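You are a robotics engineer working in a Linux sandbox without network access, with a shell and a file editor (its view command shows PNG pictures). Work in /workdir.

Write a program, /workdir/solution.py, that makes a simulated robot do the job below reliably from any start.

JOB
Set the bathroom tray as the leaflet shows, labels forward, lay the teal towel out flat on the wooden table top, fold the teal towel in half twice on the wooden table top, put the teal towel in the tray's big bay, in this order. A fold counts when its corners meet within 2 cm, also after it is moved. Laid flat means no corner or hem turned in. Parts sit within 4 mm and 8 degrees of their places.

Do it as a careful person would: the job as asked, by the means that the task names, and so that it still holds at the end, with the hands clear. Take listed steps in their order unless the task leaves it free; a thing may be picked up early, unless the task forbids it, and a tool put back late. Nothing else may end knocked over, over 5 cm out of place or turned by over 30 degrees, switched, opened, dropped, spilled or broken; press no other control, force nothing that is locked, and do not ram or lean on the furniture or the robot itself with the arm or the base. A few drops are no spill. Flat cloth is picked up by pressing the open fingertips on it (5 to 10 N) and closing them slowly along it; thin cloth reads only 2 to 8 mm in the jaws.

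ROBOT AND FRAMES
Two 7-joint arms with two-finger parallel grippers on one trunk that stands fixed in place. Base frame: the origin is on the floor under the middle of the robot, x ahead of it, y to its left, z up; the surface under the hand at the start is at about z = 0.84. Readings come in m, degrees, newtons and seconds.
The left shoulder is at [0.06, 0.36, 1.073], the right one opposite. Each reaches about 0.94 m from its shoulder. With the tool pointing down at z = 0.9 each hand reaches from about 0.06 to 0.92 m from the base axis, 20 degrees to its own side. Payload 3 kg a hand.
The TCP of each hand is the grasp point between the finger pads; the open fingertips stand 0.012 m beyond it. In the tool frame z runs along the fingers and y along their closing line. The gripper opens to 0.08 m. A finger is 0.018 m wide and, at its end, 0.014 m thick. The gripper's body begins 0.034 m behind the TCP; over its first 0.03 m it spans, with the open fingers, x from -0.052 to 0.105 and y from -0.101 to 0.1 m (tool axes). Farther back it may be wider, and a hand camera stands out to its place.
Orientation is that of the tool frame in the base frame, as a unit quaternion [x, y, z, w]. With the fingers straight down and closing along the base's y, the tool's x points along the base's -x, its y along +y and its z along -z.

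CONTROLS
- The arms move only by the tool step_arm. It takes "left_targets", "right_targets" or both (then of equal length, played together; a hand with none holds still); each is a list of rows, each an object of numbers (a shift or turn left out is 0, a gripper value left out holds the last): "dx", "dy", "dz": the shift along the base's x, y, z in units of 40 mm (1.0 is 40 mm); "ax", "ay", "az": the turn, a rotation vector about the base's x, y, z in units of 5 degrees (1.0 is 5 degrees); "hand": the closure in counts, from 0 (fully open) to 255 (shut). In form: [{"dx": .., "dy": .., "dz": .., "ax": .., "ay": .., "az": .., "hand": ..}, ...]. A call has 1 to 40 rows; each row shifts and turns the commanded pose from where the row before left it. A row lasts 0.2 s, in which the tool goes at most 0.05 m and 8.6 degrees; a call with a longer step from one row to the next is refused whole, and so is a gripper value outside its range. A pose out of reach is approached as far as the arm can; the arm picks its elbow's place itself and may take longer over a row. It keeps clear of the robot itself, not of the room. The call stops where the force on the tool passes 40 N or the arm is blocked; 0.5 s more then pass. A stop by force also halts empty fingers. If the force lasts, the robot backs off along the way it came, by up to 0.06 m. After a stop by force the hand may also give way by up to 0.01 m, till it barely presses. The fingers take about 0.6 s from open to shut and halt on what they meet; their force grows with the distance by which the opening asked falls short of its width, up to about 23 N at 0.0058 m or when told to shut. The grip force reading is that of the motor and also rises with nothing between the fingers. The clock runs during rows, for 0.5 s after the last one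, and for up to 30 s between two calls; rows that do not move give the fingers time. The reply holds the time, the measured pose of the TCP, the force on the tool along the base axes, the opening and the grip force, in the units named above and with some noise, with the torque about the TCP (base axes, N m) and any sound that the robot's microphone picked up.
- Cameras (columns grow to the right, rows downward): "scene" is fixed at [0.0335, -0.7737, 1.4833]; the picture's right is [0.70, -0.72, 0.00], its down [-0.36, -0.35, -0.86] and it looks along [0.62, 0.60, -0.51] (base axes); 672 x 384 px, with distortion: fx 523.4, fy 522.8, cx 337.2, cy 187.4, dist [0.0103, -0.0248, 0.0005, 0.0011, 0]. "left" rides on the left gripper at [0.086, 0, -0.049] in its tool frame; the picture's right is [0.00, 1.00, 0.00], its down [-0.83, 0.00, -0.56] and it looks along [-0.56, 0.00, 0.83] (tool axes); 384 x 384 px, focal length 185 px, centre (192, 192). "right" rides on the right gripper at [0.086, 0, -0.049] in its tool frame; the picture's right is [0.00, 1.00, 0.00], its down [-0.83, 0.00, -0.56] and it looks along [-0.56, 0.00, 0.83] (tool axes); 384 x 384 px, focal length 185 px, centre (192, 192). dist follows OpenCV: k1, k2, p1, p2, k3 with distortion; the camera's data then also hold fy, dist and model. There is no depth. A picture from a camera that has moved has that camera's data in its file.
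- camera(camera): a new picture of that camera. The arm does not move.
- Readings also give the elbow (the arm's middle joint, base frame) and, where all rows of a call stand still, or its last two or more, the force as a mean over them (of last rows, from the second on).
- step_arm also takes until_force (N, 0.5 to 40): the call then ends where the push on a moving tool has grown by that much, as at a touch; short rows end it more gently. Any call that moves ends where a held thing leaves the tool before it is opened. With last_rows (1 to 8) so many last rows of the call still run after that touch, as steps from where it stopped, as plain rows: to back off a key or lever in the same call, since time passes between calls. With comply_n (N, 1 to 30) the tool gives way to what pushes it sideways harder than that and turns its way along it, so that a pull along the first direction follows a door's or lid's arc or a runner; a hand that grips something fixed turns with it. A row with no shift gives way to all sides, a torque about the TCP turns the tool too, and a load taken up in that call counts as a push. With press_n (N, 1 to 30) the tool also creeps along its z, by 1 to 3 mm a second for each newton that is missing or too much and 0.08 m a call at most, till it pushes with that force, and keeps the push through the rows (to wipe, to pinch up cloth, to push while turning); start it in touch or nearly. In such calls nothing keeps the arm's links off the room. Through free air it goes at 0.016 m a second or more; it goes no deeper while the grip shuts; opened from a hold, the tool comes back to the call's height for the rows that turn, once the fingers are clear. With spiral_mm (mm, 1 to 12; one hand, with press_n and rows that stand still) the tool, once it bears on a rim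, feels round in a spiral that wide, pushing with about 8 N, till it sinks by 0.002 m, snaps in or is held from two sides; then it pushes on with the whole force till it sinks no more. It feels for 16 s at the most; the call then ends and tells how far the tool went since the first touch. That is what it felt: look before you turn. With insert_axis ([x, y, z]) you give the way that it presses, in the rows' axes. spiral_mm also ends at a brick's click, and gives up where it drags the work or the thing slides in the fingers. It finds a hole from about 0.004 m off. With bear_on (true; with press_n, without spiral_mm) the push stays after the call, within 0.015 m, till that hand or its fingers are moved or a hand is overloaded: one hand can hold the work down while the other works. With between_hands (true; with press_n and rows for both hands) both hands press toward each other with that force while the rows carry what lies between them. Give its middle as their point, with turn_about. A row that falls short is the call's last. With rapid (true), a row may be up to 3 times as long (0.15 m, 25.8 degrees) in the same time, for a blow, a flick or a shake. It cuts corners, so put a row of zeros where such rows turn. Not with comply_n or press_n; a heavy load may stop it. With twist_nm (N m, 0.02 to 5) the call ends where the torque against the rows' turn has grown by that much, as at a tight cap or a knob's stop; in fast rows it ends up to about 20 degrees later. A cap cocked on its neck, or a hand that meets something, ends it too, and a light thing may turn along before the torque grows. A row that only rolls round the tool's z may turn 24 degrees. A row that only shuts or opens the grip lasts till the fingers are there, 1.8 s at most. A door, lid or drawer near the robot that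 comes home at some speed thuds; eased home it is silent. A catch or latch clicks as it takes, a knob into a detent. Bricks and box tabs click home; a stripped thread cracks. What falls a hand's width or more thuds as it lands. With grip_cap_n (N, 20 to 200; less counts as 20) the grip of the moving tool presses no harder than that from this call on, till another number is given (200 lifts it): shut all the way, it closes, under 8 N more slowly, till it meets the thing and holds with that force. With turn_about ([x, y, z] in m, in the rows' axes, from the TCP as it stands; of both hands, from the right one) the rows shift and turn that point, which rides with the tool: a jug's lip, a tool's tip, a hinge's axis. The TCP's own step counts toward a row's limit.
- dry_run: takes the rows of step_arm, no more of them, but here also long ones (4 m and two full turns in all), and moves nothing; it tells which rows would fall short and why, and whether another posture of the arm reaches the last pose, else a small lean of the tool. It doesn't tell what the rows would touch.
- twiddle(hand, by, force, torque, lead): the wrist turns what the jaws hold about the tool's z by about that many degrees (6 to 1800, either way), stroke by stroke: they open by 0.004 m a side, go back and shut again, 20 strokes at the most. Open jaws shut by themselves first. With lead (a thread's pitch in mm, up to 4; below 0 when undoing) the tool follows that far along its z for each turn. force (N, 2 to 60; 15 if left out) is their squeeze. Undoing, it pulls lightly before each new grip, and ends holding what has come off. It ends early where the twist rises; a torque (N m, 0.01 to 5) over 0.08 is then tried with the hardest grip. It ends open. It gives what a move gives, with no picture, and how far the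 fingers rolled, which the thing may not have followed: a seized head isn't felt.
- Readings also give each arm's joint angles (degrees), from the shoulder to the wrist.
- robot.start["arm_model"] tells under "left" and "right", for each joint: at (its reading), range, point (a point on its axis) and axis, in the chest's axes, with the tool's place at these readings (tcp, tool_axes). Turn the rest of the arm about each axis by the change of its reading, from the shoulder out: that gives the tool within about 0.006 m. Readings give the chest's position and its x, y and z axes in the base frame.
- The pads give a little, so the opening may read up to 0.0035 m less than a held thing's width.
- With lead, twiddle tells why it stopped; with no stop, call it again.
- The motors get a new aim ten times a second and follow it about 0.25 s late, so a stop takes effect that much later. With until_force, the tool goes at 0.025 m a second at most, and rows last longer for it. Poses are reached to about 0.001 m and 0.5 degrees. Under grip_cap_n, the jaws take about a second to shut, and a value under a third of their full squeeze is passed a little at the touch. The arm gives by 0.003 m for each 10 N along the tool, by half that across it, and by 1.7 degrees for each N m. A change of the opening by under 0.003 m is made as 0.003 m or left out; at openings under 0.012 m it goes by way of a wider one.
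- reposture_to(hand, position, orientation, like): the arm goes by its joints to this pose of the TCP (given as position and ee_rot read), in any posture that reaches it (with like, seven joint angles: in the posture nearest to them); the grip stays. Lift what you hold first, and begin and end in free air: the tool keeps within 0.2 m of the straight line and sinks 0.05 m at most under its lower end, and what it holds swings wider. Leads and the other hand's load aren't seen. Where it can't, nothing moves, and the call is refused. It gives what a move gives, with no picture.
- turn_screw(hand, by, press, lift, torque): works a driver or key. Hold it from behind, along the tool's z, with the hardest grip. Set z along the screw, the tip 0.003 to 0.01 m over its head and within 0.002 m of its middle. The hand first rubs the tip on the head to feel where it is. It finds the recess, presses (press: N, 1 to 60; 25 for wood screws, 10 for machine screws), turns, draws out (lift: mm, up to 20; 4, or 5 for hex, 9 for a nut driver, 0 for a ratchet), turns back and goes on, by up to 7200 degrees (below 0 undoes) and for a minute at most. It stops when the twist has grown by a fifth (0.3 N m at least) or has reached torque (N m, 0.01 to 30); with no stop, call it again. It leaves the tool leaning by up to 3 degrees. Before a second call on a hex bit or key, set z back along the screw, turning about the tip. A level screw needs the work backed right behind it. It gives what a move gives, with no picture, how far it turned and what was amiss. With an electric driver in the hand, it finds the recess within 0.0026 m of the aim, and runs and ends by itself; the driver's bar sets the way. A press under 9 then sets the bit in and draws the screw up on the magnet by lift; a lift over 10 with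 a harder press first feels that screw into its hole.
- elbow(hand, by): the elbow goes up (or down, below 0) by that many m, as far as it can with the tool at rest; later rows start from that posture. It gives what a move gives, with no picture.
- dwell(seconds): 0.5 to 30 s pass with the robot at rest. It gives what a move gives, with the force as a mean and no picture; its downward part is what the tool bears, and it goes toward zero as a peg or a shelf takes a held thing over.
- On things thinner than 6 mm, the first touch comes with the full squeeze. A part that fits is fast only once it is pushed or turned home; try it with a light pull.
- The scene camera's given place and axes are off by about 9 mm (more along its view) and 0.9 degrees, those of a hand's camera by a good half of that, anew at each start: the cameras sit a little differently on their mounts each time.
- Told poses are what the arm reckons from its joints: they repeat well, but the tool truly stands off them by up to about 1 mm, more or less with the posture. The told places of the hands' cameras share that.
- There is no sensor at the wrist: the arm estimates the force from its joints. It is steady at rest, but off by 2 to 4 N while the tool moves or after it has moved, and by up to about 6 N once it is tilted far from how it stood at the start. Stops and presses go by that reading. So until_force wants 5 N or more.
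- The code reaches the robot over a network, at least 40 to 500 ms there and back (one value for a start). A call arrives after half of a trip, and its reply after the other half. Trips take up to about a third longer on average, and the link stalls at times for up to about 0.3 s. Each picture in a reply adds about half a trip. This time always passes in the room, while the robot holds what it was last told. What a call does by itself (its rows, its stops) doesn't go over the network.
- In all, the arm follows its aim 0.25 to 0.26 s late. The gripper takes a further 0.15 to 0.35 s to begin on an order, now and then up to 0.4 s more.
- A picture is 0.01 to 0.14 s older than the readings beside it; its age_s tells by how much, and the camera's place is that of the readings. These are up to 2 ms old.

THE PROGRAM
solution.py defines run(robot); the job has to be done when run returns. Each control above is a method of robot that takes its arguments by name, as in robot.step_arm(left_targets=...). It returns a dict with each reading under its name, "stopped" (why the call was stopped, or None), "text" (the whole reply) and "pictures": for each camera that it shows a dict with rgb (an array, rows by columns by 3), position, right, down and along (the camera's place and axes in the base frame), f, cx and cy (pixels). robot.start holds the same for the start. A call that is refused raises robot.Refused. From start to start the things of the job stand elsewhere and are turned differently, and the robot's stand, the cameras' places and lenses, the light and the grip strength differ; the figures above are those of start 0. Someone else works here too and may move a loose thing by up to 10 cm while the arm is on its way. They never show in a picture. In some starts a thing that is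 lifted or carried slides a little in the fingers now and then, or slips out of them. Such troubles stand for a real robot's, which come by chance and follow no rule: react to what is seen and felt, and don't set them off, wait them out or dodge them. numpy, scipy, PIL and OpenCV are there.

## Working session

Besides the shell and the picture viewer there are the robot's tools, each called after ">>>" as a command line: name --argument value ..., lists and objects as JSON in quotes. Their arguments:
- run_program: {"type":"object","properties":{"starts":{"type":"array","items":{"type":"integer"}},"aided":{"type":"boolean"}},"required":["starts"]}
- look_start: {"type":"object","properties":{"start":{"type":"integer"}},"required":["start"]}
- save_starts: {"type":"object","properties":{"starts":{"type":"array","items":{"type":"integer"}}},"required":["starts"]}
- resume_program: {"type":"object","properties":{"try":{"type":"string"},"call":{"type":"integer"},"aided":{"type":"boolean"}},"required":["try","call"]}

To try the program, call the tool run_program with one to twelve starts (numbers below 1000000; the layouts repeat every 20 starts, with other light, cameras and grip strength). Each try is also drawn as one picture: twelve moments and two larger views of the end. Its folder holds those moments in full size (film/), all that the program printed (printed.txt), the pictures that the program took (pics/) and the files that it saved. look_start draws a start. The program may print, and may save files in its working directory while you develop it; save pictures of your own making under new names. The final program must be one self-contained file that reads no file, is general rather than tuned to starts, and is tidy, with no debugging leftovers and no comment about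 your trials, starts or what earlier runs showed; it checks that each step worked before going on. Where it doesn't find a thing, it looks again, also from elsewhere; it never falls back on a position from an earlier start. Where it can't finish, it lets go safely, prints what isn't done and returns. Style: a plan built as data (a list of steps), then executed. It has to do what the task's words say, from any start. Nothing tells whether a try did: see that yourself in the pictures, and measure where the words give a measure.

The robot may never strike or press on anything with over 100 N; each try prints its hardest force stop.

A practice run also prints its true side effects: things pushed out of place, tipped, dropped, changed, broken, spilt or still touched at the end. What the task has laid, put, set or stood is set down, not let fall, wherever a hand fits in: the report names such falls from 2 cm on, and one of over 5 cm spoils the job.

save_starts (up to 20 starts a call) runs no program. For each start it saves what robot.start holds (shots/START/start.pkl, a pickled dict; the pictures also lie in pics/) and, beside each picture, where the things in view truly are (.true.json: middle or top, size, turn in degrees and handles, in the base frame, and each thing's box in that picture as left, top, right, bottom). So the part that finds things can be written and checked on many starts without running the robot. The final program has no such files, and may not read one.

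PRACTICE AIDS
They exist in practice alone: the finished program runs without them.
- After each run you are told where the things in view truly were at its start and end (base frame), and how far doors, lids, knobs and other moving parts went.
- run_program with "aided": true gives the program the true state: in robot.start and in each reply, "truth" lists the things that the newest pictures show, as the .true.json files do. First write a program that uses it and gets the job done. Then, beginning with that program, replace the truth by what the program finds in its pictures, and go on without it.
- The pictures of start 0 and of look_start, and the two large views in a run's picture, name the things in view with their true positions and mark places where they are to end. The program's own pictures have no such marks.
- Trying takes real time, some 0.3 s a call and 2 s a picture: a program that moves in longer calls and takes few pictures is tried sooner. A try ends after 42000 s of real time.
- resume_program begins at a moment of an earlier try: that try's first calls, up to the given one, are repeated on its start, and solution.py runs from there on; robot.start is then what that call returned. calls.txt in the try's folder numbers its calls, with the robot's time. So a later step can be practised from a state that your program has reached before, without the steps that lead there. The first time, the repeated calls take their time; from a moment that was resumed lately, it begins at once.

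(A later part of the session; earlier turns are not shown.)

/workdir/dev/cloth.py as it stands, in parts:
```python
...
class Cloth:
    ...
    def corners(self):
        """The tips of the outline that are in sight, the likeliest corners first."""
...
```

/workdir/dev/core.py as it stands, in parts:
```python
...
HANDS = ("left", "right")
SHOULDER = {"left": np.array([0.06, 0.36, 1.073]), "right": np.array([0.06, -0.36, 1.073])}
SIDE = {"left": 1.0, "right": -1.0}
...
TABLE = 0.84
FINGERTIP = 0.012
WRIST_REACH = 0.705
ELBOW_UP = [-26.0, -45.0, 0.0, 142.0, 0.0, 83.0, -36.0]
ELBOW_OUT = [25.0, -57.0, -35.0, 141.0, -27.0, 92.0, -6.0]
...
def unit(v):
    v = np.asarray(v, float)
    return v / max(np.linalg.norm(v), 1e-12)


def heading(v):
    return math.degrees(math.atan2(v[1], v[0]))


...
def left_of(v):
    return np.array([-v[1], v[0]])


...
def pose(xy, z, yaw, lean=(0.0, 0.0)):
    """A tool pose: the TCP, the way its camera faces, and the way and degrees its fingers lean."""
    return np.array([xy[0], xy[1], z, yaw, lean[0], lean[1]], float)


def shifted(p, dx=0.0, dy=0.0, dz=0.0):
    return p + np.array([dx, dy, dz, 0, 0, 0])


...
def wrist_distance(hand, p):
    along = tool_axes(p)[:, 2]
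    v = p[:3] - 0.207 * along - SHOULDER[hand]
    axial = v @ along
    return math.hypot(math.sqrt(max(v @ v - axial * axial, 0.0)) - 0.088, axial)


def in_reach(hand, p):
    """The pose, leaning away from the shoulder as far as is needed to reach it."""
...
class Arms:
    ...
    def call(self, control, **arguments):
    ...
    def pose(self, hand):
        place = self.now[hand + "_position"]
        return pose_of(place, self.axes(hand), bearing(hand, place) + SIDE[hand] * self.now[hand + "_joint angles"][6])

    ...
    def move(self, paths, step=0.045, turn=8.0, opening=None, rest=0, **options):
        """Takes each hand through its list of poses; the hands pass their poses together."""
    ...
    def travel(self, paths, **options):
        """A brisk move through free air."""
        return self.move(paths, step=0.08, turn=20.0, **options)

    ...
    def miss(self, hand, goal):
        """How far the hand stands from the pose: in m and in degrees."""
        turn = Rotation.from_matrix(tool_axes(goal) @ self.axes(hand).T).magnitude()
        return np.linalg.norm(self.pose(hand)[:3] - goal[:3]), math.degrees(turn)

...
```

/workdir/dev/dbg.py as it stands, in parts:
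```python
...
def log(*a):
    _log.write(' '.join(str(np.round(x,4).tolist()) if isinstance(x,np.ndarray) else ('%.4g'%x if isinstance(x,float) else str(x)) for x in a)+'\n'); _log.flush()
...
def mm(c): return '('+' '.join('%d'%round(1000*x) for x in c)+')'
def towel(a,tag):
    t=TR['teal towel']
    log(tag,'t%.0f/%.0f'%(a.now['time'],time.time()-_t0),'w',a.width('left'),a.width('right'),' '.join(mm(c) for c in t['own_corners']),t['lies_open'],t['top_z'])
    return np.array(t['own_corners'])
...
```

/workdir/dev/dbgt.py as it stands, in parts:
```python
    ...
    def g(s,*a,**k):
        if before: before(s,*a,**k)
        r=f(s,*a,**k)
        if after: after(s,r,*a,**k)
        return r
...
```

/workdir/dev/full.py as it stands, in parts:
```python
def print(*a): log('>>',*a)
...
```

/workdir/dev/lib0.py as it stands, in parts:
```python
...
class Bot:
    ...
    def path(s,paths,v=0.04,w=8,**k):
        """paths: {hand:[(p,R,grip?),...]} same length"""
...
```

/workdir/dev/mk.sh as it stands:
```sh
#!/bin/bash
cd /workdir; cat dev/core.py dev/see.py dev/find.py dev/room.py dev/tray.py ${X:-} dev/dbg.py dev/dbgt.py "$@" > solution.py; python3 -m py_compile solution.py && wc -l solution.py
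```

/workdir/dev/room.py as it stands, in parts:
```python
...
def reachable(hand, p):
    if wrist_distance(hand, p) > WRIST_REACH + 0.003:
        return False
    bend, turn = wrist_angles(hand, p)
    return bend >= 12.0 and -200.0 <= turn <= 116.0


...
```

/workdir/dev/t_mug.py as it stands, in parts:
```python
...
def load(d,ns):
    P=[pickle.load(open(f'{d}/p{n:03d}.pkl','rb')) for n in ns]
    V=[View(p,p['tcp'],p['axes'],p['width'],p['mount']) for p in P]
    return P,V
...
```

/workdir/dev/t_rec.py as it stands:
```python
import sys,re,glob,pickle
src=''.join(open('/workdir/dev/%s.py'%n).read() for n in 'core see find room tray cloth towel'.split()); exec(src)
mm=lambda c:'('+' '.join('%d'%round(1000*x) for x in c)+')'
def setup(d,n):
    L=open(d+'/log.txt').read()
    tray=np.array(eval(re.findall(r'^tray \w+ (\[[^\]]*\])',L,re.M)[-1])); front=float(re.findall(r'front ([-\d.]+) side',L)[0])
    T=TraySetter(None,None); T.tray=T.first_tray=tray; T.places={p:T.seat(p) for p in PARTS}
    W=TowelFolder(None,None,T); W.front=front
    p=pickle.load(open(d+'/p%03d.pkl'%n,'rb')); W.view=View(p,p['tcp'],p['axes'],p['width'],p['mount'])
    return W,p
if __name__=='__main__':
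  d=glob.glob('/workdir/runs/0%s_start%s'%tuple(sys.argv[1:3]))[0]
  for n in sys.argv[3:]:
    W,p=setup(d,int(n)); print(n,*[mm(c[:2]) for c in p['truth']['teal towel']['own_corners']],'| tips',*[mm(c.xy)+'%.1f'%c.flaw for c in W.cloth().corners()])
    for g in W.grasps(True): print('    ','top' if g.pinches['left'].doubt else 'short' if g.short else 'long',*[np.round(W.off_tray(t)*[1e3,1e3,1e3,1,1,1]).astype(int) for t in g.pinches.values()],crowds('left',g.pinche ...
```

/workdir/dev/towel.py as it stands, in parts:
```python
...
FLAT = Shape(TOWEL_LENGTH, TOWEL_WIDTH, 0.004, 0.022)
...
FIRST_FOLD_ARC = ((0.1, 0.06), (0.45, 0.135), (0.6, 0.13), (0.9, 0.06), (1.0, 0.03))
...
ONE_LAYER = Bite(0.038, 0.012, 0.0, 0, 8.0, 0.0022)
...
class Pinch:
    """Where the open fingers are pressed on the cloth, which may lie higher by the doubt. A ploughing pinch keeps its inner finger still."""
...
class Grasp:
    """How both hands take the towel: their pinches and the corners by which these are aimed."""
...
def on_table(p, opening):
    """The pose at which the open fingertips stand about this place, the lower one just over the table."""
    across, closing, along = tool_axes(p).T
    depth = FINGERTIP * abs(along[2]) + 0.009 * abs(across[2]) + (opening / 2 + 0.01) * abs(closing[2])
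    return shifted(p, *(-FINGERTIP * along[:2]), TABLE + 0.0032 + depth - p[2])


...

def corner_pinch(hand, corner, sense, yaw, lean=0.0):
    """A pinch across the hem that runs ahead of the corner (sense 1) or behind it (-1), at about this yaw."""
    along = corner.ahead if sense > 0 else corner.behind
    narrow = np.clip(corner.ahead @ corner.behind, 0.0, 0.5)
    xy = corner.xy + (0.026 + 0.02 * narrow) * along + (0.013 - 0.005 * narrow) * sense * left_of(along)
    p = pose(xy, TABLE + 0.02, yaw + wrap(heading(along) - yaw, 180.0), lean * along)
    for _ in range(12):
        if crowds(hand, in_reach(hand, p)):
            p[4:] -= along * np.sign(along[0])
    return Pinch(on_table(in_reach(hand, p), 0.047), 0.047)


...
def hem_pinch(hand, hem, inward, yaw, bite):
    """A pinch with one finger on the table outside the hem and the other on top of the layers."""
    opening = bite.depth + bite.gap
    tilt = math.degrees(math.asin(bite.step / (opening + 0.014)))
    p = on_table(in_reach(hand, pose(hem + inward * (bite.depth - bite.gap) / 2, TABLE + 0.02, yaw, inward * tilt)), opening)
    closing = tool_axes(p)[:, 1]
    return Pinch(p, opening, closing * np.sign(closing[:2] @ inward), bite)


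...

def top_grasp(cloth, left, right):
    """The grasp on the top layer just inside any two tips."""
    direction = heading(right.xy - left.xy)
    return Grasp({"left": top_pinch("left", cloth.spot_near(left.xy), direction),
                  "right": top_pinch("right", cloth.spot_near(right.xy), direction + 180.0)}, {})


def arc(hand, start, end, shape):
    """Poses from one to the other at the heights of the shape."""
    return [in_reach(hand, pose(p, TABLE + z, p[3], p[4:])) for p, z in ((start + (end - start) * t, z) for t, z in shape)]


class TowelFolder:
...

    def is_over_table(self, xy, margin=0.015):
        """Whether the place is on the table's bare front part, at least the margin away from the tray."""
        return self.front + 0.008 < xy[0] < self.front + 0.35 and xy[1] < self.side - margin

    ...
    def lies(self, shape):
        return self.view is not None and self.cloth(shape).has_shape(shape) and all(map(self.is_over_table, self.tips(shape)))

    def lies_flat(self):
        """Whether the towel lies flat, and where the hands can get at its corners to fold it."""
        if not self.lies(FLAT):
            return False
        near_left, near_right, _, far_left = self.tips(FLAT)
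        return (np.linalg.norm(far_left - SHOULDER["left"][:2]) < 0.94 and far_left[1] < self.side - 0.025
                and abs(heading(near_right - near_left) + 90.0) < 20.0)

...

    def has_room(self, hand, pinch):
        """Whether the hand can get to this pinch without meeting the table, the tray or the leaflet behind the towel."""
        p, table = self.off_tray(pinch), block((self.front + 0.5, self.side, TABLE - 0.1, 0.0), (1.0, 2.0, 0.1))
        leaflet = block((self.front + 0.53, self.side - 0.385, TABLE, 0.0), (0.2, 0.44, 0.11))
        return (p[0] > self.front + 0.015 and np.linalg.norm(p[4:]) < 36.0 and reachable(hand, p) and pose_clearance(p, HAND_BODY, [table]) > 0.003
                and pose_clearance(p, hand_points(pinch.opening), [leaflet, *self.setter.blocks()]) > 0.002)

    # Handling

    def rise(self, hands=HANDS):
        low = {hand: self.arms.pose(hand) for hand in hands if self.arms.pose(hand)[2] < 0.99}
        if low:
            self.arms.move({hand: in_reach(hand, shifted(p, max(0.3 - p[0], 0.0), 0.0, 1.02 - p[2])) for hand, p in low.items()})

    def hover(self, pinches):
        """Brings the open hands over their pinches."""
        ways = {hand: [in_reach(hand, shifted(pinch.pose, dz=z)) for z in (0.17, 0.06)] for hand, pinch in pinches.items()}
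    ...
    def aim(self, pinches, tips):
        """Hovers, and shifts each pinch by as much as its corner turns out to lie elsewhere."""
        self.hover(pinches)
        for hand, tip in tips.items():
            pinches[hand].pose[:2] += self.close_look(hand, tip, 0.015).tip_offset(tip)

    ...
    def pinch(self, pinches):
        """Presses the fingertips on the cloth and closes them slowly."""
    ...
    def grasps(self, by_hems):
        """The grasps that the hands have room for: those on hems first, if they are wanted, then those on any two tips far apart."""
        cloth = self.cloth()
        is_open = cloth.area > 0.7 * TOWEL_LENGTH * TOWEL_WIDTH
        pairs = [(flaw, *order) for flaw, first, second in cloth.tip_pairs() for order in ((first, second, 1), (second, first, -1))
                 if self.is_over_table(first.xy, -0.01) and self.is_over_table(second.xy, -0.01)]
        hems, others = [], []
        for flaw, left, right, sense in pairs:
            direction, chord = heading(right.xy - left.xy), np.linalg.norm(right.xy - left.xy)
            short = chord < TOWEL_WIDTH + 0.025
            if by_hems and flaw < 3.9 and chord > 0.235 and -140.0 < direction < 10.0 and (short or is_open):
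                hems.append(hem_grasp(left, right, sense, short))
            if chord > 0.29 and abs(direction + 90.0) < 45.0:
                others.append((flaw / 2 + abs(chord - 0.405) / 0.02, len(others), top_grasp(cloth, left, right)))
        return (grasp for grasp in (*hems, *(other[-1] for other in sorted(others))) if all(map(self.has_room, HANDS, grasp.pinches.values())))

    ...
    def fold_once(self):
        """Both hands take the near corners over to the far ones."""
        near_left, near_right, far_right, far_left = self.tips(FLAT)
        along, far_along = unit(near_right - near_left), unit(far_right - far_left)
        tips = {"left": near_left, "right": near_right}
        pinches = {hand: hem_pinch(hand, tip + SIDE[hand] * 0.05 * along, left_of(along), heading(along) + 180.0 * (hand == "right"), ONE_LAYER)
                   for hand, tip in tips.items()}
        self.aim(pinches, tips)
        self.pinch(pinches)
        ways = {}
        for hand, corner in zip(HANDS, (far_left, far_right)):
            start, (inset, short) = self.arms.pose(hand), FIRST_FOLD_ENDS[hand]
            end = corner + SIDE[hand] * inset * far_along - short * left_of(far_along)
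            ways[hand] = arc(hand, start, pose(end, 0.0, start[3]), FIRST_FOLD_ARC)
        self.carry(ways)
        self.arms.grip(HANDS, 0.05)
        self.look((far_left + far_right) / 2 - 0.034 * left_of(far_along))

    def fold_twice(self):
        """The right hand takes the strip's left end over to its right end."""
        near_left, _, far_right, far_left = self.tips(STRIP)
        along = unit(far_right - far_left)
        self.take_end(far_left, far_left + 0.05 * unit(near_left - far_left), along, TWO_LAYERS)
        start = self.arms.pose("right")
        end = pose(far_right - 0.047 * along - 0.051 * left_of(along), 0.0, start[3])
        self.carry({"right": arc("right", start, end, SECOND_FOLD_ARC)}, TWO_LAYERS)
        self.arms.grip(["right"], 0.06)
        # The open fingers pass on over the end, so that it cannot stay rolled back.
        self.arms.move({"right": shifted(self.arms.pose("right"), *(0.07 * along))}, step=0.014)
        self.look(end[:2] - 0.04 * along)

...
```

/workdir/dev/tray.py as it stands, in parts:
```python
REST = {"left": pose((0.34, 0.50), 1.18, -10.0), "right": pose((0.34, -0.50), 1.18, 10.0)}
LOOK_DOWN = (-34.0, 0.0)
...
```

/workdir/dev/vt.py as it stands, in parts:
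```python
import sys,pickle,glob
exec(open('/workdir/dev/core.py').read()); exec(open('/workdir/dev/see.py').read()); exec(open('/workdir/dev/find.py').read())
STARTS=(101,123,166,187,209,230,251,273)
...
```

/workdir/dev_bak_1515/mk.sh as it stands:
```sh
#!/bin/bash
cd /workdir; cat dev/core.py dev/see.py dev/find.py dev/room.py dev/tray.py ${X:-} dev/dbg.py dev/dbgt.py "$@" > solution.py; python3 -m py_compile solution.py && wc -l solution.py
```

```bash
cd /workdir; ls runs/060_start1074 | tr '\n' ' ' | cut -c1-600; echo; tail -n 32 runs/060_start1074/calls.txt | cut -c1-200 | head -12; python3 - <<'E'
import pickle
p=pickle.load(open('/workdir/runs/060_start1074/p049.pkl','rb')); print(p.keys())
E
grep -n "pkl" dev/dbgt.py; grep -h "straighten" runs/060_start*/log.txt | awk '{print $2,$3,$4,$5}' | sort | uniq -c | sort -k3 -t'[' -n | awk '{print}' | grep -E '\[-?(1[0-9][0-9]|[6-9][0-9])\.' | head -40
```

```text
calls.txt film film.png log.txt p001.pkl p002.pkl p003.pkl p004.pkl p005.pkl p006.pkl p007.pkl p008.pkl p009.pkl p010.pkl p011.pkl p012.pkl p013.pkl p014.pkl p015.pkl p016.pkl p017.pkl p018.pkl p019.pkl p020.pkl p021.pkl p022.pkl p023.pkl p024.pkl p025.pkl p026.pkl p027.pkl p028.pkl p029.pkl p030.pkl p031.pkl p032.pkl p033.pkl p034.pkl p035.pkl p036.pkl p037.pkl p038.pkl p039.pkl p040.pkl p041.pkl p042.pkl p043.pkl p044.pkl p045.pkl p046.pkl p047.pkl p048.pkl p049.pkl p051.pkl p053.pkl p055.pkl p057.pkl pics printed.txt s50_fail.png s52_fail.png s54_fail.png s56_fail.png solution.py 

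209 364.6 s step_arm
210 366.3 s step_arm
211 367.7 s step_arm
212 371.0 s step_arm
213 371.0 s camera
214 374.9 s step_arm
215 374.9 s camera
216 376.1 s step_arm
217 377.4 s step_arm
218 380.1 s step_arm
219 380.2 s camera
220 383.9 s step_arm
dict_keys(['position', 'right', 'down', 'along', 'f', 'cx', 'cy', 'age_s', 'rgb', 'hand', 'tcp', 'axes', 'width', 'truth', 'mount', 'caller'])
5:    pickle.dump(dict(p,hand=hand,tcp=np.array(a.now[hand+'_position']),axes=a.axes(hand),width=a.width(hand),truth=dict(TR),mount=s.mounts.get(hand,np.zeros(6)),caller=traceback.extract_stack()[-2].name),open('p%03d.pkl'%NP[0],'wb'))
      1 left [-140.3, 66.8, 140.9,
      1 left [-140.8, 67.2, 141.2,
      1 left [-141.1, 67.0, 141.2,
      1 left [-67.4, -53.2, 27.5,
      1 left [111.4, 53.4, -151.8,
      1 right [-123.8, 80.4, 138.6,
      1 right [-127.8, 76.7, 138.6,
      1 right [-130.8, 74.3, 139.0,
      1 right [-136.5, 69.8, 139.7,
      1 right [-138.6, 68.1, 140.4,
      1 right [-139.6, 67.7, 140.7,
      1 right [-60.4, -50.7, 23.4,
      1 right [-63.8, -51.8, 25.3,
      1 right [-64.8, -51.8, 26.0,
      1 right [-67.2, -52.8, 27.3,
      1 right [109.8, 53.8, -150.8,
      1 right [95.4, 61.5, -143.9,
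      1 right [96.3, 61.1, -144.1,
```

```bash
cd /workdir; python3 - <<'E'
import pickle,glob
s=pickle.load(open(sorted(glob.glob('/workdir/shots/*/start.pkl'))[0],'rb'))
for j in s['arm_model']['right']['joints'] if 'joints' in s['arm_model']['right'] else s['arm_model']['right']: print(j)
print({k:v for k,v in s['arm_model']['right'].items() if k!='joints'})
E
```

```text
at
range
point
axis
slides
tcp
tool_axes
{'at': [-1.29, -16.69, 4.75, 119.37, 1.39, 77.25, 2.95], 'range': [[-164.0, 164.0], [-99.0, 99.0], [-164.0, 164.0], [6.0, 174.0], [-164.0, 164.0], [-33.0, 179.0], [-209.0, 119.0]], 'point': [[0.06, -0.36, 0.0], [0.06, -0.36, 0.0], [-0.0307, -0.358, 0.3027], [0.0482, -0.3529, 0.3263], [0.4403, -0.3306, 0.3221], [0.4403, -0.3306, 0.3221], [0.5282, -0.3261, 0.2151]], 'axis': [[0.0, 0.0, 1.0], [0.0225, 0.9997, 0.0], [-0.2871, 0.0065, 0.9579], [-0.0569, 0.9981, -0.0238], [0.9741, 0.0503, -0.2204], [-0.0516, 0.9987, -0.0001], [0.0003, -0.0001, -1.0]], 'slides': [False, False, False, False, False, False, False], 'tcp': [0.5282, -0.3261, 0.1151], 'tool_axes': [[-1.0, -0.0001, -0.0003], [-0.0001, 1.0, -0.0001], [0.0003, -0.0001, -1.0]]}
```

```bash
cd /workdir; grep -h -A4 '^FOLD_ONCE' runs/05[67]_start*/log.txt runs/060_start*/log.txt | grep pinch | grep '\[3[0-3]' | sort -k9 | cut -c1-100 | head -30
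cat > dev/e34.py <<'E'
@guarded
def run(a):
    def q(h): return np.round(a.now[h+'_joint angles']).astype(int)
    def qq(tag): log(tag,q('left'),q('right'),mm(a.now['left_elbow']),mm(a.now['right_elbow']))
    LOOK=in_reach('right',pose((.559,-.281),1.16,0.0,LOOK_DOWN))
    def look(): 
        a.move({h:in_reach(h,shifted(a.pose(h),max(0.3-a.pose(h)[0],0),0,max(1.02-a.pose(h)[2],0))) for h in HANDS})
        a.travel({'left':REST['left'],'right':LOOK},opening=.08,rest=1)
    def rep(h,like): a.call('reposture_to',hand=h,position=list(a.now[h+'_position']),orientation=list(a.now[h+'_ee_rot']),like=like)
    def trial(tag,dx,y=-.43,like=None,like2=None):
        L=pose((.318+dx,y+.31),.86,-90); R=pose((.315+dx,y),.86,90)
        try:
            look()
            if like: rep('right',like)
            q0=q('right')
            a.travel({h:shifted(p,dz=.17) for h,p in (('left',L),('right',R))},opening=.05,rest=1)
            if like2: rep('right',like2)
            q1=q('right')
            a.travel({h:shifted(p,dz=.055) for h,p in (('left',L),('right',R))},rest=1)
            m1=a.miss('right',shifted(R,dz=.055))[0]
            a.move({'left':shifted(L,dz=.025),'right':R},step=.025,rest=1)
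            log(tag,dx,y,'miss %.0f %.0f L %.0f'%(1e3*m1,1e3*a.miss('right',R)[0],1e3*a.miss('left',shifted(L,dz=.025))[0]),q0,q1,q('right'),mm(a.now['right_elbow']))
        except Setback as e: log(tag,dx,y,'SETBACK z %.3f'%a.pose('right')[2],str(e)[:90],q('right'))
    a.travel(REST)
    trial('plain',0); trial('again',0)
    for like in ([-60,13,60,86,0,114,0],[0,13,0,86,0,114,0],[60,13,-60,86,0,114,0]): trial('like%d'%like[0],0,like=like)
    for like2 in ([-15,-45,0,150,0,83,-100],[10,-55,-20,150,-20,90,-100],[40,-68,-40,150,-37,100,-100],[-40,-50,20,150,15,85,-100]):
        for dx in (0,-.015): trial('hover%d'%like2[0],dx,like2=like2)
E
X="dev/cloth.py dev/towel.py dev/main.py" dev/mk.sh dev/e34.py
```

```text
  pinch [319, -118, 855, -91, 0, 0] [316, -432, 855, 89, 0, 0]
  pinch [317, -168, 855, -90, 0, 0] [314, -477, 855, 90, 0, 0]
  pinch [318, -169, 855, -90, 0, 0] [315, -480, 855, 90, 0, 0]
  pinch [316, -206, 855, -93, 0, 0] [297, -518, 855, 87, 0, 0]
  pinch [330, -214, 855, -93, 0, 0] [314, -527, 855, 87, 0, 0]
  pinch [318, -224, 855, -90, 0, 0] [316, -532, 855, 90, 0, 0]
  pinch [317, -227, 855, -90, 0, 0] [318, -537, 855, 90, 0, 0]
  pinch [322, -227, 855, -90, 0, 0] [319, -538, 855, 90, 0, 0]
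  pinch [316, -264, 855, -89, 0, 0] [317, -579, 855, 91, 0, 0]
  pinch [326, -279, 855, -89, 0, 0] [331, -589, 855, 91, 0, 0]
  pinch [321, -274, 855, -89, 0, 0] [324, -590, 855, 91, 0, 0]
2211 solution.py
```

>>> run_program --starts '[1074]' --aided true

```text
start 1074: the program ran to its end; ended at 173 s after 77 calls; force stops 0; side effects: none; picture: runs/061_start1074/film.png
truly, at the start (base frame, m): shampoo refill middle [0.45, -0.059, 0.888], turned 149.0 degrees; shower gel refill middle [0.54, 0.145, 0.894], turned -111.0 degrees; body lotion refill middle [0.54, 0.062, 0.894], turned -70.0 degrees; tooth mug middle [0.45, 0.11, 0.887], turned -90.0 degrees; china soap dish middle [0.455, 0.018, 0.856], turned -10.0 degrees; lemon soap middle [0.356, 0.013, 0.856], turned 164.0 degrees; mug cover middle [0.36, -0.082, 0.848], turned -153.0 degrees; teal towel middle [0.461, -0.287, 0.86], its own corners [[0.541, -0.198, 0.843], [0.467, -0.272, 0.843], [0.289, -0.252, 0.843], [0.469, -0.449, 0.843]], 35% lying open; wooden table top top [0.695, -0.3, 0.84], turned -90.0 degrees; tray's big bay top [0.455, 0.064, 0.846], turned -90.0 degrees; wooden bathroom tray middle [0.455, 0.11, 0.855], turned -90.0 degrees; press stud middle [0.73, 0.075, 0.842], turned 90.0 degrees; press stud middle [0.73, 0.04, 0.842], turned 90.0 degrees; press stud middle [0.73, 0.005, 0.842], turned 90.0 degrees; stud press ram middle [0.855, 0.06, 0.986], slid to -0.0 (shut 0.0, open 0.046); face towel middle [0.72, 0.38, 1.039], its own corners [[0.852, 0.313, 1.037], [0.851, 0.318, 1.042], [0.59, 0.32, 1.043], [0.591, 0.316, 1.037]], 52% lying open
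truly, at the end (base frame, m): shampoo refill middle [0.45, -0.059, 0.888], turned 149.0 degrees; shower gel refill middle [0.54, 0.145, 0.894], turned -111.0 degrees; body lotion refill middle [0.54, 0.062, 0.894], turned -70.0 degrees; tooth mug middle [0.45, 0.11, 0.887], turned -90.0 degrees; china soap dish middle [0.455, 0.018, 0.856], turned -10.0 degrees; mug cover middle [0.36, -0.082, 0.848], turned -153.0 degrees; teal towel middle [0.461, -0.287, 0.86], its own corners [[0.541, -0.198, 0.843], [0.467, -0.272, 0.843], [0.289, -0.252, 0.843], [0.469, -0.449, 0.843]], 35% lying open; wooden table top top [0.695, -0.3, 0.84], turned -90.0 degrees; tray's big bay top [0.455, 0.064, 0.846], turned -90.0 degrees; wooden bathroom tray middle [0.455, 0.11, 0.855], turned -90.0 degrees; film sleeve middle [0.6, -0.6, 0.84], its own corners [[0.66, -0.68, 0.84], [0.66, -0.52, 0.84], [0.54, -0.52, 0.84], [0.54, -0.68, 0.84]], 100% lying open; press stud middle [0.73, -0.03, 0.842], turned 90.0 degrees
truly, parts that move: stud press ram slides from 0 (shut) to 46 (open) mm: -0 at the start, -0 to -0 on the way, -0 at the end; laundry scale pan slides from 0 (shut) to 30 (open) mm: 0.3 at the start, 0.3 to 0.3 on the way, 0.3 at the end
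```

```bash
cd /workdir; grep -v NOTE runs/061_start1074/log.txt | cut -c1-250; grep NOTE runs/061_start1074/log.txt | cut -c1-200 | head -8
```

```text
plain 0 -0.43 miss 1 1 L 0 [3, 14, 5, 86, 4, 114, 9] [0, -56, -16, 169, -14, 66, -93] [-71, -60, 83, 173, 79, 61, -154] (51 -80 1241)
again 0 -0.43 miss 1 1 L 1 [-118, -67, 74, 80, 48, 138, -37] [-67, -76, 47, 165, 45, 86, -146] [-72, -60, 83, 173, 79, 62, -154] (53 -78 1238)
like-60 0 -0.43 miss 1 1 L 1 [-40, 22, 58, 85, -8, 115, 20] [-32, -56, 17, 169, 15, 67, -118] [-71, -61, 83, 173, 80, 62, -154] (50 -76 1234)
like0 0 -0.43 miss 0 1 L 1 [6, 14, 2, 86, 4, 114, 8] [2, -56, -18, 169, -16, 67, -91] [-71, -60, 83, 173, 79, 61, -153] (51 -79 1240)
like60 0 -0.43 miss 1 2 L 1 [51, 20, -53, 85, 14, 116, -3] [36, -75, -46, 165, -45, 86, -65] [-71, -63, 84, 174, 81, 64, -154] (49 -70 1223)
hover-15 0 -0.43 miss 1 1 L 1 [-119, -69, 72, 79, 50, 140, -37] [1, -56, -17, 169, -15, 66, -93] [-72, -61, 83, 173, 80, 62, -154] (52 -77 1235)
hover-15 -0.015 -0.43 miss 33 88 L 23 [-118, -68, 73, 80, 49, 139, -37] [0, -60, -17, 170, -16, 69, -93] [34, -78, -63, 174, -62, 82, -62] (-150 -589 1173)
hover10 0 -0.43 miss 1 2 L 0 [59, 26, -65, 85, 19, 118, -8] [16, -61, -32, 168, -29, 72, -81] [-71, -61, 83, 173, 80, 62, -153] (49 -77 1236)
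hover10 -0.015 -0.43 miss 35 90 L 23 [-118, -68, 73, 80, 49, 139, -37] [13, -64, -29, 169, -28, 74, -82] [34, -80, -62, 174, -62, 82, -62] (-152 -590 1167)
hover40 0 -0.43 miss 0 0 L 1 [58, 25, -64, 85, 18, 118, -7] [23, -65, -37, 167, -35, 75, -75] [-71, -62, 84, 173, 80, 63, -154] (50 -74 1231)
hover40 -0.015 -0.43 miss 35 90 L 22 [-118, -68, 73, 80, 49, 139, -37] [18, -67, -34, 169, -32, 76, -78] [34, -80, -62, 174, -62, 83, -62] (-153 -590 1165)
hover-40 0 -0.43 miss 0 0 L 1 [58, 25, -64, 85, 19, 118, -7] [-32, -56, 17, 169, 15, 66, -118] [-71, -60, 83, 173, 80, 61, -154] (52 -79 1240)
hover-40 -0.015 -0.43 miss 31 82 L 23 [-118, -67, 74, 79, 48, 139, -37] [-32, -60, 16, 171, 15, 69, -119] [-69, -84, 66, 174, 66, 87, -153] (17 -43 1138)
   NOTE ["right hand out of reach, approached as far as the arm can: row 2 (row 2: the arm would meet the robot's body; short by 0.033 m and 0.0 degrees)"] w 0.05 0.05
   NOTE ["right hand out of reach, approached as far as the arm can: row 1 (row 1: the arm would meet the robot's body; short by 0.022 m and 0.0 degrees)"] w 0.05 0.05
   NOTE ["right hand out of reach, approached as far as the arm can: row 2 (row 2: the arm would meet the robot's body; short by 0.034 m and 0.0 degrees)"] w 0.05 0.05
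   NOTE ["right hand out of reach, approached as far as the arm can: row 1 (row 1: the arm would meet the robot's body; short by 0.022 m and 0.0 degrees)"] w 0.05 0.05
   NOTE ["right hand out of reach, approached as far as the arm can: row 2 (row 2: the arm would meet the robot's body; short by 0.034 m and 0.0 degrees)"] w 0.05 0.05
   NOTE ["right hand out of reach, approached as far as the arm can: row 1 (row 1: the arm would meet the robot's body; short by 0.022 m and 0.0 degrees)"] w 0.05 0.05
   NOTE ['right hand out of reach, approached as far as the arm can: row 2 (row 2: the arm would meet the other arm; short by 0.031 m and 0.0 degrees)'] w 0.05 0.05
   NOTE ['right hand out of reach, approached as far as the arm can: row 1 (row 1: the arm would meet the other arm; short by 0.017 m and 0.0 degrees)'] w 0.05 0.05
```

```bash
cd /workdir; cat dev/st1.py; for s in 1076 1096 1067; do sed -n '/^TAKE/,/^FOLD_TWICE/p' runs/060_start$s/log.txt | grep -v straighten | cut -c1-170 | head -32; done
```

```text
import re,glob,sys,numpy as np
for f in sorted(sum([glob.glob('/workdir/runs/0%s*/log.txt'%a) for a in sys.argv[1:]],[])):
    st=None; last=None; L=list(open(f)); Q=None; tips=[]; pin=None; ws=[]
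    for i,l in enumerate(L):
        if l.strip().isupper() and l[0]!=' ' and len(l.split())==1: st=l.strip(); tips=[]; ws=[]
        elif ' tip ' in l: tips.append(l.split('tip')[1].strip())
        elif l.startswith('  held'): ws.append('/'.join('%.1f'%(1e3*float(x)) for x in l.split()[1:3] if x[0]=='0'))
        elif l.startswith('  pinch'): pin=[[int(x) for x in m.split(',')] for m in re.findall(r'\[([-\d, ]+)\]',l)]
        elif ' look t' in l:
            C=[[int(x) for x in m.split()] for m in re.findall(r'\(([-\d ]+)\)',l)]
            if len(C)!=4: continue
            C=np.array([c+[843]*(3-len(c)) for c in C],float)
            Qn=np.array([[int(x) for x in m.split()] for m in re.findall(r'\(([-\d ]+)\)',L[i+1])[:4]],float)
            if st=='FOLD_ONCE' and last is not None:
                o=np.argsort(last[:,0]); NL,NR=sorted(o[:2],key=lambda k:-last[k,1]); FL,FR=sorted(o[2:],key=lambda k:-last[k,1])
                d=lambda X,a,b: np.linalg.norm((X[a]-X[b])[:2])
                print(f.split('/')[-2][1:].replace('_start',':'),'flat n %d f %d l %d r %d'%(d(last,NL,NR),d(last,FL,FR),d(last,NL,FL),d(last,NR,FR)),'seen n %d f %d'%(d(Q,0,1),d(Q,2,3)),'z',*(last[[NL,NR,FR,FL],2]-840).astype(int),'| strip n %d f %d'%(d(C,NL,NR),d(C,FL,FR)),'lead',int(C[FL,1]-C[NL,1]),int(C[FR,1]-C[NR,1]),'dx',int(C[NL,0]-C[FL,0]),int(C[NR,0]-C[FR,0]),'z',*(C[[NL,NR],2]-840).astype(int),'mv',*(C[[FL,FR],:2]-last[[FL,FR],:2]).astype(int),'lean',*[p[4:] for p in pin],ws[0])
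            last=C; Q=Qn; st=None
TAKE short (308 -426) (457 -573)
  p44 tip (0 1) true(0 4)
  p45 tip (3 -3) true(2 0)
  pinch [308, -425, 857, -76, 3, -10] [460, -576, 857, 147, -15, 10]
  held 0.0046 0.004 pinch t371
DRAG_OPEN
  held 0.0044 0.004 carry t376
  held 0.0044 0.004 carry t377
  held 0.0044 0.004 carry t382
TAKE_CORNER
  p47 tip (12 -6) true(13 39)
  pinch [472, -234, 855, 22, 0, 0]
  held 0.0063 pinch t399
HANG_AND_LAY
  held 0.0044 0.004 carry t404
  stretch True 0.3401
  held 0.0044 0.004 carry t414
 p48 look t422 (298 -616 843) (587 -623 843) (598 -222 843) (307 -202 843) 0.98
    quad (307 -202) (300 -613) (589 -618) (598 -223) sides (411 289 395 291) bow 13 area 1178 True front 0.272 side -0.188
TAKE long (317 -229) (312 -586)
  p49 tip (1 0) true(1 0)
  p50 tip (-1 -1) true(2 2)
  pinch [318, -229, 855, -96, 0, 0] [311, -587, 855, 93, 0, 0]
  held 0.0044 0.0042 pinch t433
HANG_AND_LAY
  held 0.0042 0.004 carry t436
  stretch True 0.3699
  held 0.004 0.0038 carry t445
 p51 look t453 (611 -638 853) (321 -643 847) (310 -228 844) (606 -226 852) 1
    quad (310 -227) (321 -642) (612 -635) (606 -225) sides (416 292 410 295) bow 11 area 1195 True front 0.272 side -0.188
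>> done: lay the towel flat
FOLD_ONCE
TAKE short (306 -425) (457 -575)
  p43 tip (0 0) true(-1 5)
  p44 tip (2 -2) true(1 -1)
  pinch [306, -425, 857, -77, 3, -10] [458, -577, 857, 147, -15, 10]
  held 0.0046 0.0043 pinch t352
DRAG_OPEN
  held 0.0043 0.0043 carry t357
  held 0.0043 0.0043 carry t359
  held 0.0043 0.0043 carry t364
TAKE_CORNER
  p46 tip (0 -1) true(-1 1)
  pinch [526, -252, 855, 1, 0, 0]
  held 0.0061 pinch t375
HANG_AND_LAY
  held 0.0043 0.0027 carry t380
  stretch True 0.3656
  held 0.0043 0.0027 carry t389
 p47 look t398 (281 -616 843) (572 -629 849) (590 -219 843) (301 -201 843) 0.99
    quad (300 -198) (283 -615) (572 -628) (590 -219) sides (417 290 410 291) bow 10 area 1200 True front 0.273 side -0.189
TAKE long (310 -226) (295 -589)
  p48 tip (0 1) true(-1 3)
  p49 tip (-2 -1) true(0 0)
  pinch [311, -225, 855, -96, 0, 0] [293, -590, 855, 91, 0, 0]
  held 0.0046 0.0043 pinch t408
HANG_AND_LAY
  held 0.0044 0.0043 carry t412
  stretch True 0.3735
  held 0.0043 0.0041 carry t420
 p50 look t428 (606 -637 852) (312 -643 844) (306 -224 845) (601 -225 856) 1
    quad (306 -223) (313 -644) (609 -636) (602 -222) sides (421 296 415 296) bow 9 area 1221 True front 0.273 side -0.189
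>> done: lay the towel flat
FOLD_ONCE
TAKE short (404 -423) (556 -575)
  p41 tip (0 1) true(-2 5)
  p42 tip (2 -1) true(1 0)
  pinch [404, -422, 858, -78, 5, -21] [558, -576, 857, 148, -15, 10]
  held 0.0045 0.0043 pinch t355
DRAG_OPEN
  held 0.0043 0.0042 carry t360
  held 0.0043 0.0042 carry t362
  held 0.0043 0.0042 carry t367
TAKE_CORNER
  p44 tip (2 -1) true(2 -1)
  pinch [586, -259, 855, -2, 0, 0]
  held 0.0046 pinch t380
HANG_AND_LAY
  held 0.0043 0.0042 carry t385
  stretch True 0.3689
  held 0.0043 0.0042 carry t394
 p45 look t406 (404 -638 843) (697 -630 843) (693 -222 843) (400 -221 843) 0.99
    quad (399 -220) (405 -637) (697 -632) (693 -223) sides (416 291 409 294) bow 10 area 1211 True front 0.371 side -0.189
>> done: lay the towel flat
FOLD_ONCE
  p46 tip (-1 0) true(-1 1)
  p47 tip (-1 -1) true(1 0)
  pinch [413, -270, 855, -89, 0, 0] [417, -587, 855, 91, 0, 0]
  held 0.0045 0.0048 pinch t416
  held 0.0043 0.0048 carry t419
 p48 look t426 (698 -629 858) (696 -632 843) (676 -217 843) (680 -238 852) 0.52
    quad (536 -223) (551 -636) (699 -627) (675 -221) sides (413 148 407 139) bow 5 area 591 True front 0.371 side -0.189
>> done: fold the towel once
FOLD_TWICE
```

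```bash
cd /workdir; python3 dev/tv.py .26 3 60:1076:48,51,54 60:1096:50 60:1067:45,48
```

```text
(no output)
```

View /workdir/v/a.png

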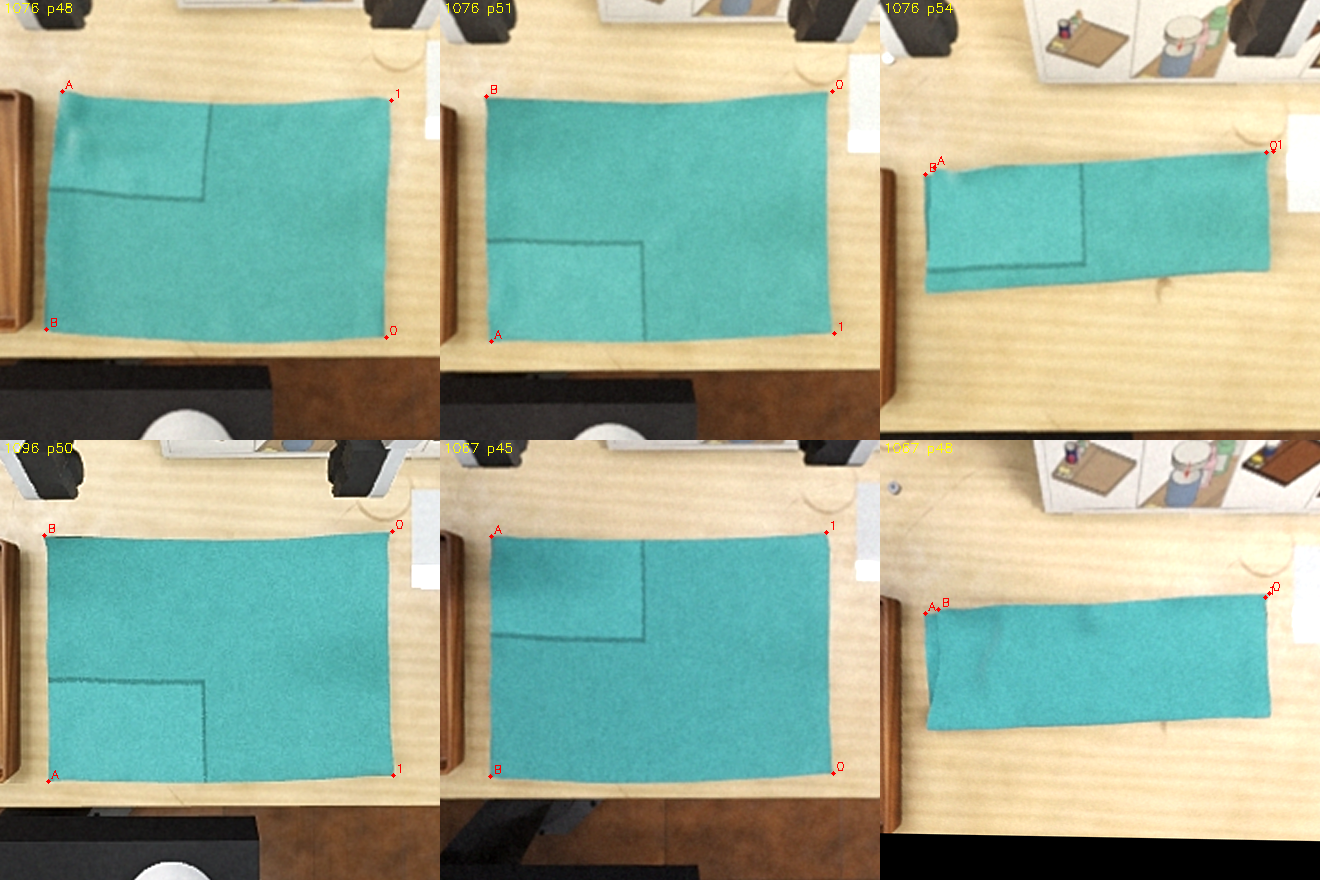

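```bash
cd /workdir; python3 - <<'E'
p='dev/towel.py'; s=open(p).read()
def rep(a,b):
    global s
    assert s.count(a)==1,(s.count(a),a); s=s.replace(a,b)
rep('far_right - 0.047 * along - 0.051 * left_of(along)','far_right - 0.0495 * along - 0.0455 * left_of(along)')
rep('''def corner_pinch(hand''','''def eased(hand, p, along):
    """The pose, brought in reach; where the arm would be cramped by its own shoulder, it leans along this line."""
    p, toward = p.copy(), along * np.sign(along @ (SHOULDER[hand] - p[:3])[:2])
    for _ in range(18):
        if wrist_distance(hand, p) < WRIST_NEAR + 0.022:
            p[4:] += toward
    return in_reach(hand, p)


def corner_pinch(hand''')
rep('return Pinch(on_table(in_reach(hand, p), 0.047), 0.047)','return Pinch(on_table(eased(hand, p, along), 0.047), 0.047)')
rep('''    p = on_table(in_reach(hand, pose(hem + inward * (bite.depth - bite.gap) / 2, TABLE + 0.02, yaw, inward * tilt)), opening)
''','''    p = pose(hem + inward * (bite.depth - bite.gap) / 2, TABLE + 0.02, yaw, inward * tilt)
    p = on_table(eased(hand, p, left_of(inward)), opening)
''')
rep('''def top_grasp(cloth''','''def fold_grasp(left, right):
    """The grasp on the near hem of the flat towel, a little inside its corners."""
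    along, tips = unit(right - left), {"left": left, "right": right}
    return Grasp({hand: hem_pinch(hand, tip + SIDE[hand] * 0.05 * along, left_of(along), heading(along) + 180.0 * (hand == "right"), ONE_LAYER)
                  for hand, tip in tips.items()}, tips)


def top_grasp(cloth''')
rep('''        along, far_along = unit(near_right - near_left), unit(far_right - far_left)
        tips = {"left": near_left, "right": near_right}
        pinches = {hand: hem_pinch(hand, tip + SIDE[hand] * 0.05 * along, left_of(along), heading(along) + 180.0 * (hand == "right"), ONE_LAYER)
                   for hand, tip in tips.items()}
        self.aim(pinches, tips)
        self.pinch(pinches)
''','''        grasp, along = fold_grasp(near_left, near_right), unit(far_right - far_left)
        self.aim(grasp.pinches, grasp.tips)
        self.pinch(grasp.pinches)
''')
rep('''            end = corner + SIDE[hand] * inset * far_along - short * left_of(far_along)
            ways[hand] = arc(hand, start, pose(end, 0.0, start[3]), FIRST_FOLD_ARC)
''','''            end = corner + SIDE[hand] * inset * along - short * left_of(along)
            *way, last = arc(hand, start, pose(end, 0.0, start[3], start[4:]), FIRST_FOLD_ARC)
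            ways[hand] = [*way, shifted(on_table(last, 0.05), dz=0.0148)]
''')
rep('0.034 * left_of(far_along))','0.034 * left_of(along))')
rep('def is_over_table(self, xy, margin=0.015)','def is_over_table(self, xy, margin=0.005)')
rep('''                and abs(heading(near_right - near_left) + 90.0) < 20.0)''','''                and abs(heading(near_right - near_left) + 90.0) < 20.0 and self.allows(fold_grasp(near_left, near_right)))''')
rep('''    # Handling
''','''    def allows(self, grasp):
        return all(self.has_room(hand, pinch) for hand, pinch in grasp.pinches.items())

    # Handling
''')
rep('''        return (grasp for grasp in (*hems, *(other[-1] for other in sorted(others))) if all(map(self.has_room, HANDS, grasp.pinches.values())))''',
'''        return filter(self.allows, (*hems, *(other[-1] for other in sorted(others))))''')
open(p,'w').write(s)
p='dev/core.py'; s=open(p).read()
rep('WRIST_REACH = 0.705\n','WRIST_NEAR, WRIST_REACH = 0.183, 0.705\n')
open(p,'w').write(s)
p='dev/room.py'; s=open(p).read()
rep('    if wrist_distance(hand, p) > WRIST_REACH + 0.003:\n','    if not WRIST_NEAR <= wrist_distance(hand, p) <= WRIST_REACH + 0.003:\n')
open(p,'w').write(s)
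E
cat > dev/t_flat.py <<'E'
import sys; sys.path.insert(0,'/workdir/dev')
from t_rec import *
for d in sorted(sum([glob.glob('/workdir/runs/0%s_*'%a) for a in sys.argv[1:]],[])):
    L=open(d+'/log.txt').read().split('\n')
    for i,l in enumerate(L):
        if ' look t' in l and 'quad' in L[i+1] and float(l.split()[-1])>.9:
            n=int(l.split()[0][1:]); W,p=setup(d,n); t=W.tips(FLAT); g=fold_grasp(t[0],t[1])
            print(d[-14:],n,l.split()[-1],W.lies(FLAT),W.lies_flat(),'was',('done' in L[i+2]),*[np.round(q.pose*[1e3,1e3,1e3,1,1,1]).astype(int) for q in g.pinches.values()],'%.3f'%wrist_distance('right',g.pinches['right'].pose))
E
python3 dev/t_flat.py 56 57 60
```

```text
s/056_start900 48 1 True True was True [ 421 -128  855  -91    0    0] [ 414 -435  855   89    0    0] 0.274
s/056_start901 51 0.98 True True was True [ 330 -214  855  -93    0    0] [ 316 -527  855   87    0    0] 0.218
s/056_start902 80 1 True True was True [ 320 -227  855  -90    0    0] [ 320 -536  855   90    0    0] 0.227
s/056_start903 51 1 True True was True [ 369 -228  855  -91    0    0] [ 366 -536  855   89    0    0] 0.265
s/056_start906 46 1 True True was True [ 369 -173  855  -90    0    0] [ 367 -483  855   90    0    0] 0.243
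s/056_start908 58 1 True True was True [ 317 -169  855  -90    0    0] [ 317 -480  856   90    0    7] 0.207
s/056_start910 48 0.99 True True was True [384 -57 855 -93   0   0] [ 366 -372  855   87    0    0] 0.218
s/056_start912 48 0.97 True True was True [ 384 -214  855  -93    0    0] [ 369 -525  855   87    0    0] 0.263
s/056_start915 54 1 True True was True [ 368 -171  855  -91    0    0] [ 365 -479  855   89    0    0] 0.239
s/056_start916 48 0.99 True True was True [ 313 -264  855  -89    0    0] [ 317 -578  855   91    0    0] 0.249
s/056_start917 42 1 True True was True [ 418 -123  855  -90    0    0] [ 419 -430  855   90    0    0] 0.278
s/056_start918 49 1 True True was True [383 -62 855 -93   0   0] [ 367 -376  855   87    0    0] 0.220
/057_start1001 61 1 True True was True [ 316 -207  855  -93    0    0] [ 300 -518  856   87    0    4] 0.207
/057_start1004 45 1 True True was True [ 365 -225  855  -91    0    0] [ 361 -532  855   89    0    0] 0.259
/057_start1007 45 1 True True was True [ 422 -270  855  -91    0    0] [ 417 -585  855   89    0    0] 0.334
/057_start1010 43 1 True True was True [369 -70 855 -91   0   0] [ 366 -378  855   89    0    0] 0.219
/057_start1013 49 1 True True was True [ 368 -181  855  -90    0    0] [ 369 -487  855   90    0    0] 0.247
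/057_start1019 55 1 True True was True [ 419 -129  855  -91    0    0] [ 415 -440  855   89    0    0] 0.276
/057_start1040 59 1 True True was True [ 416 -124  855  -90    0    0] [ 414 -435  855   90    0    0] 0.274
/057_start1045 44 1 True True was True [ 368 -168  855  -89    0    0] [ 370 -476  855   91    0    0] 0.244
/057_start1049 75 1 True True was True [ 418 -177  855  -91    0    0] [ 415 -485  855   89    0    0] 0.289
/057_start1051 46 1 True True was True [ 368 -224  855  -91    0    0] [ 365 -532  855   89    0    0] 0.262
/057_start1054 43 1 True True was True [ 319 -118  855  -91    0    0] [ 316 -434  857   89    0   18] 0.203
/060_start1060 46 1 True True was True [ 419 -128  855  -90    0    0] [ 416 -436  855   90    0    0] 0.277
/060_start1061 45 1 True True was True [ 318 -224  855  -90    0    0] [ 316 -532  855   90    0    0] 0.221
/060_start1062 51 1 True True was True [ 317 -227  855  -90    0    0] [ 319 -536  855   90    0    0] 0.225
/060_start1063 48 1 True True was True [ 366 -229  855  -90    0    0] [ 365 -539  855   90    0    0] 0.266
/060_start1065 44 1 True True was True [ 368 -176  855  -91    0    0] [ 365 -482  855   89    0    0] 0.240
/060_start1067 45 0.99 True True was True [ 413 -271  855  -89    0    0] [ 417 -586  855   91    0    0] 0.335
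/060_start1068 46 1 True True was True [ 314 -167  855  -90    0    0] [ 314 -478  856   90    0    8] 0.206
/060_start1069 45 1 True True was True [ 424 -178  855  -90    0    0] [ 424 -487  855   90    0    0] 0.298
/060_start1070 50 1 True True was True [367 -75 855 -91   0   0] [ 363 -384  855   89    0    0] 0.216
/060_start1074 49 1 True True was True [ 318 -121  855  -90    0    0] [ 315 -434  857   90    0   18] 0.203
/060_start1074 51 1 True True was False [ 318 -121  855  -91    0    0] [ 315 -434  857   89    0   18] 0.202
/060_start1074 53 1 True True was False [ 318 -121  855  -90    0    0] [ 315 -434  857   90    0   18] 0.203
/060_start1074 55 1 True True was False [ 318 -121  855  -91    0    0] [ 315 -435  857   89    0   18] 0.203
/060_start1074 57 1 True True was False [ 318 -119  855  -91    0    0] [ 315 -434  857   89    0   18] 0.203
/060_start1076 48 0.98 True True was False [ 319 -252  855  -91    0    0] [ 314 -563  855   89    0    0] 0.237
/060_start1076 51 1 True True was True [ 325 -276  855  -89    0    0] [ 332 -592  855   91    0    0] 0.270
/060_start1096 47 0.99 True True was False [ 311 -249  855  -92    0    0] [ 298 -566  855   88    0    0] 0.227
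/060_start1096 50 1 True True was True [ 320 -273  855  -89    0    0] [ 325 -594  855   91    0    0] 0.266
```

```bash
cd /workdir; grep -B4 -A6 -iE 'force (on|passed|over)|passes 40|40 N|force stop|too high' runs/060_start1069/log.txt | cut -c1-230 | head -30; echo; grep -B5 -A8 -E 'not in the fingers' runs/060_start1070/log.txt | cut -c1-260 | head -30; cat runs/060_start1069/printed.txt | head
```

```text
STOW
  p51 tip (13 -2) true(14 -3)
  p51 hem (655 -536) shift -1
  pinch [655, -506, 864, 1, 0, 12]
   NOTE ['stopped in row 4 (right hand): the force on the tool passed its limit at 40 N (the readings are from after the stop); the commanded pose is now the measured one'] w 0.0797 0.0468
   RAISE ['stow:2023', 'take_end:1797', 'pinch:1806', 'play:193']
  held 0.016 pinch t460
  held 0.0136 carry t466
  held 0.0139 carry t472
 p52 look t478 (662 77 855) (660 74 849) (662 66 866) (670 68 859) 0.26
    quad (461 93) (452 -56) (653 -80) (676 73) sides (149 202 154 216) bow 6 area 312 True front 0.374 side -0.090

 p25 loc soap dish (0 0 0) -0
>> done: set the soap dish
 p26 loc soap (-1 -1 0) 1
t217 TRANSFER right soap cost 0.4 yaw 26->90 lean 0 to (-104 99 33)
   RAISE ['run:2105', 'execute:2087', 'set:1403', 'take:1300']
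>> setback: set the soap: the soap is not in the fingers
   at [340, 500, 1180, -10, 0, 0] [408, -44, 864, 26, 0, 0] 0.0799 0
tray left [0.5046, 0.1598, 0.84, 0.1167] [0.0018, 0.0027, -0.0009, -0.0068, 0.0007, -0.0013]
 p31 loc orange bottle (-1 -1 0) 4
 p31 loc green bottle (0 0 0) 5
 p31 loc pink bottle (0 -1 0) -1
 p31 loc mug (-1 2 0)
 p31 loc soap dish (-1 0 0) 0
 p31 loc mug cover (0 0 0)
```

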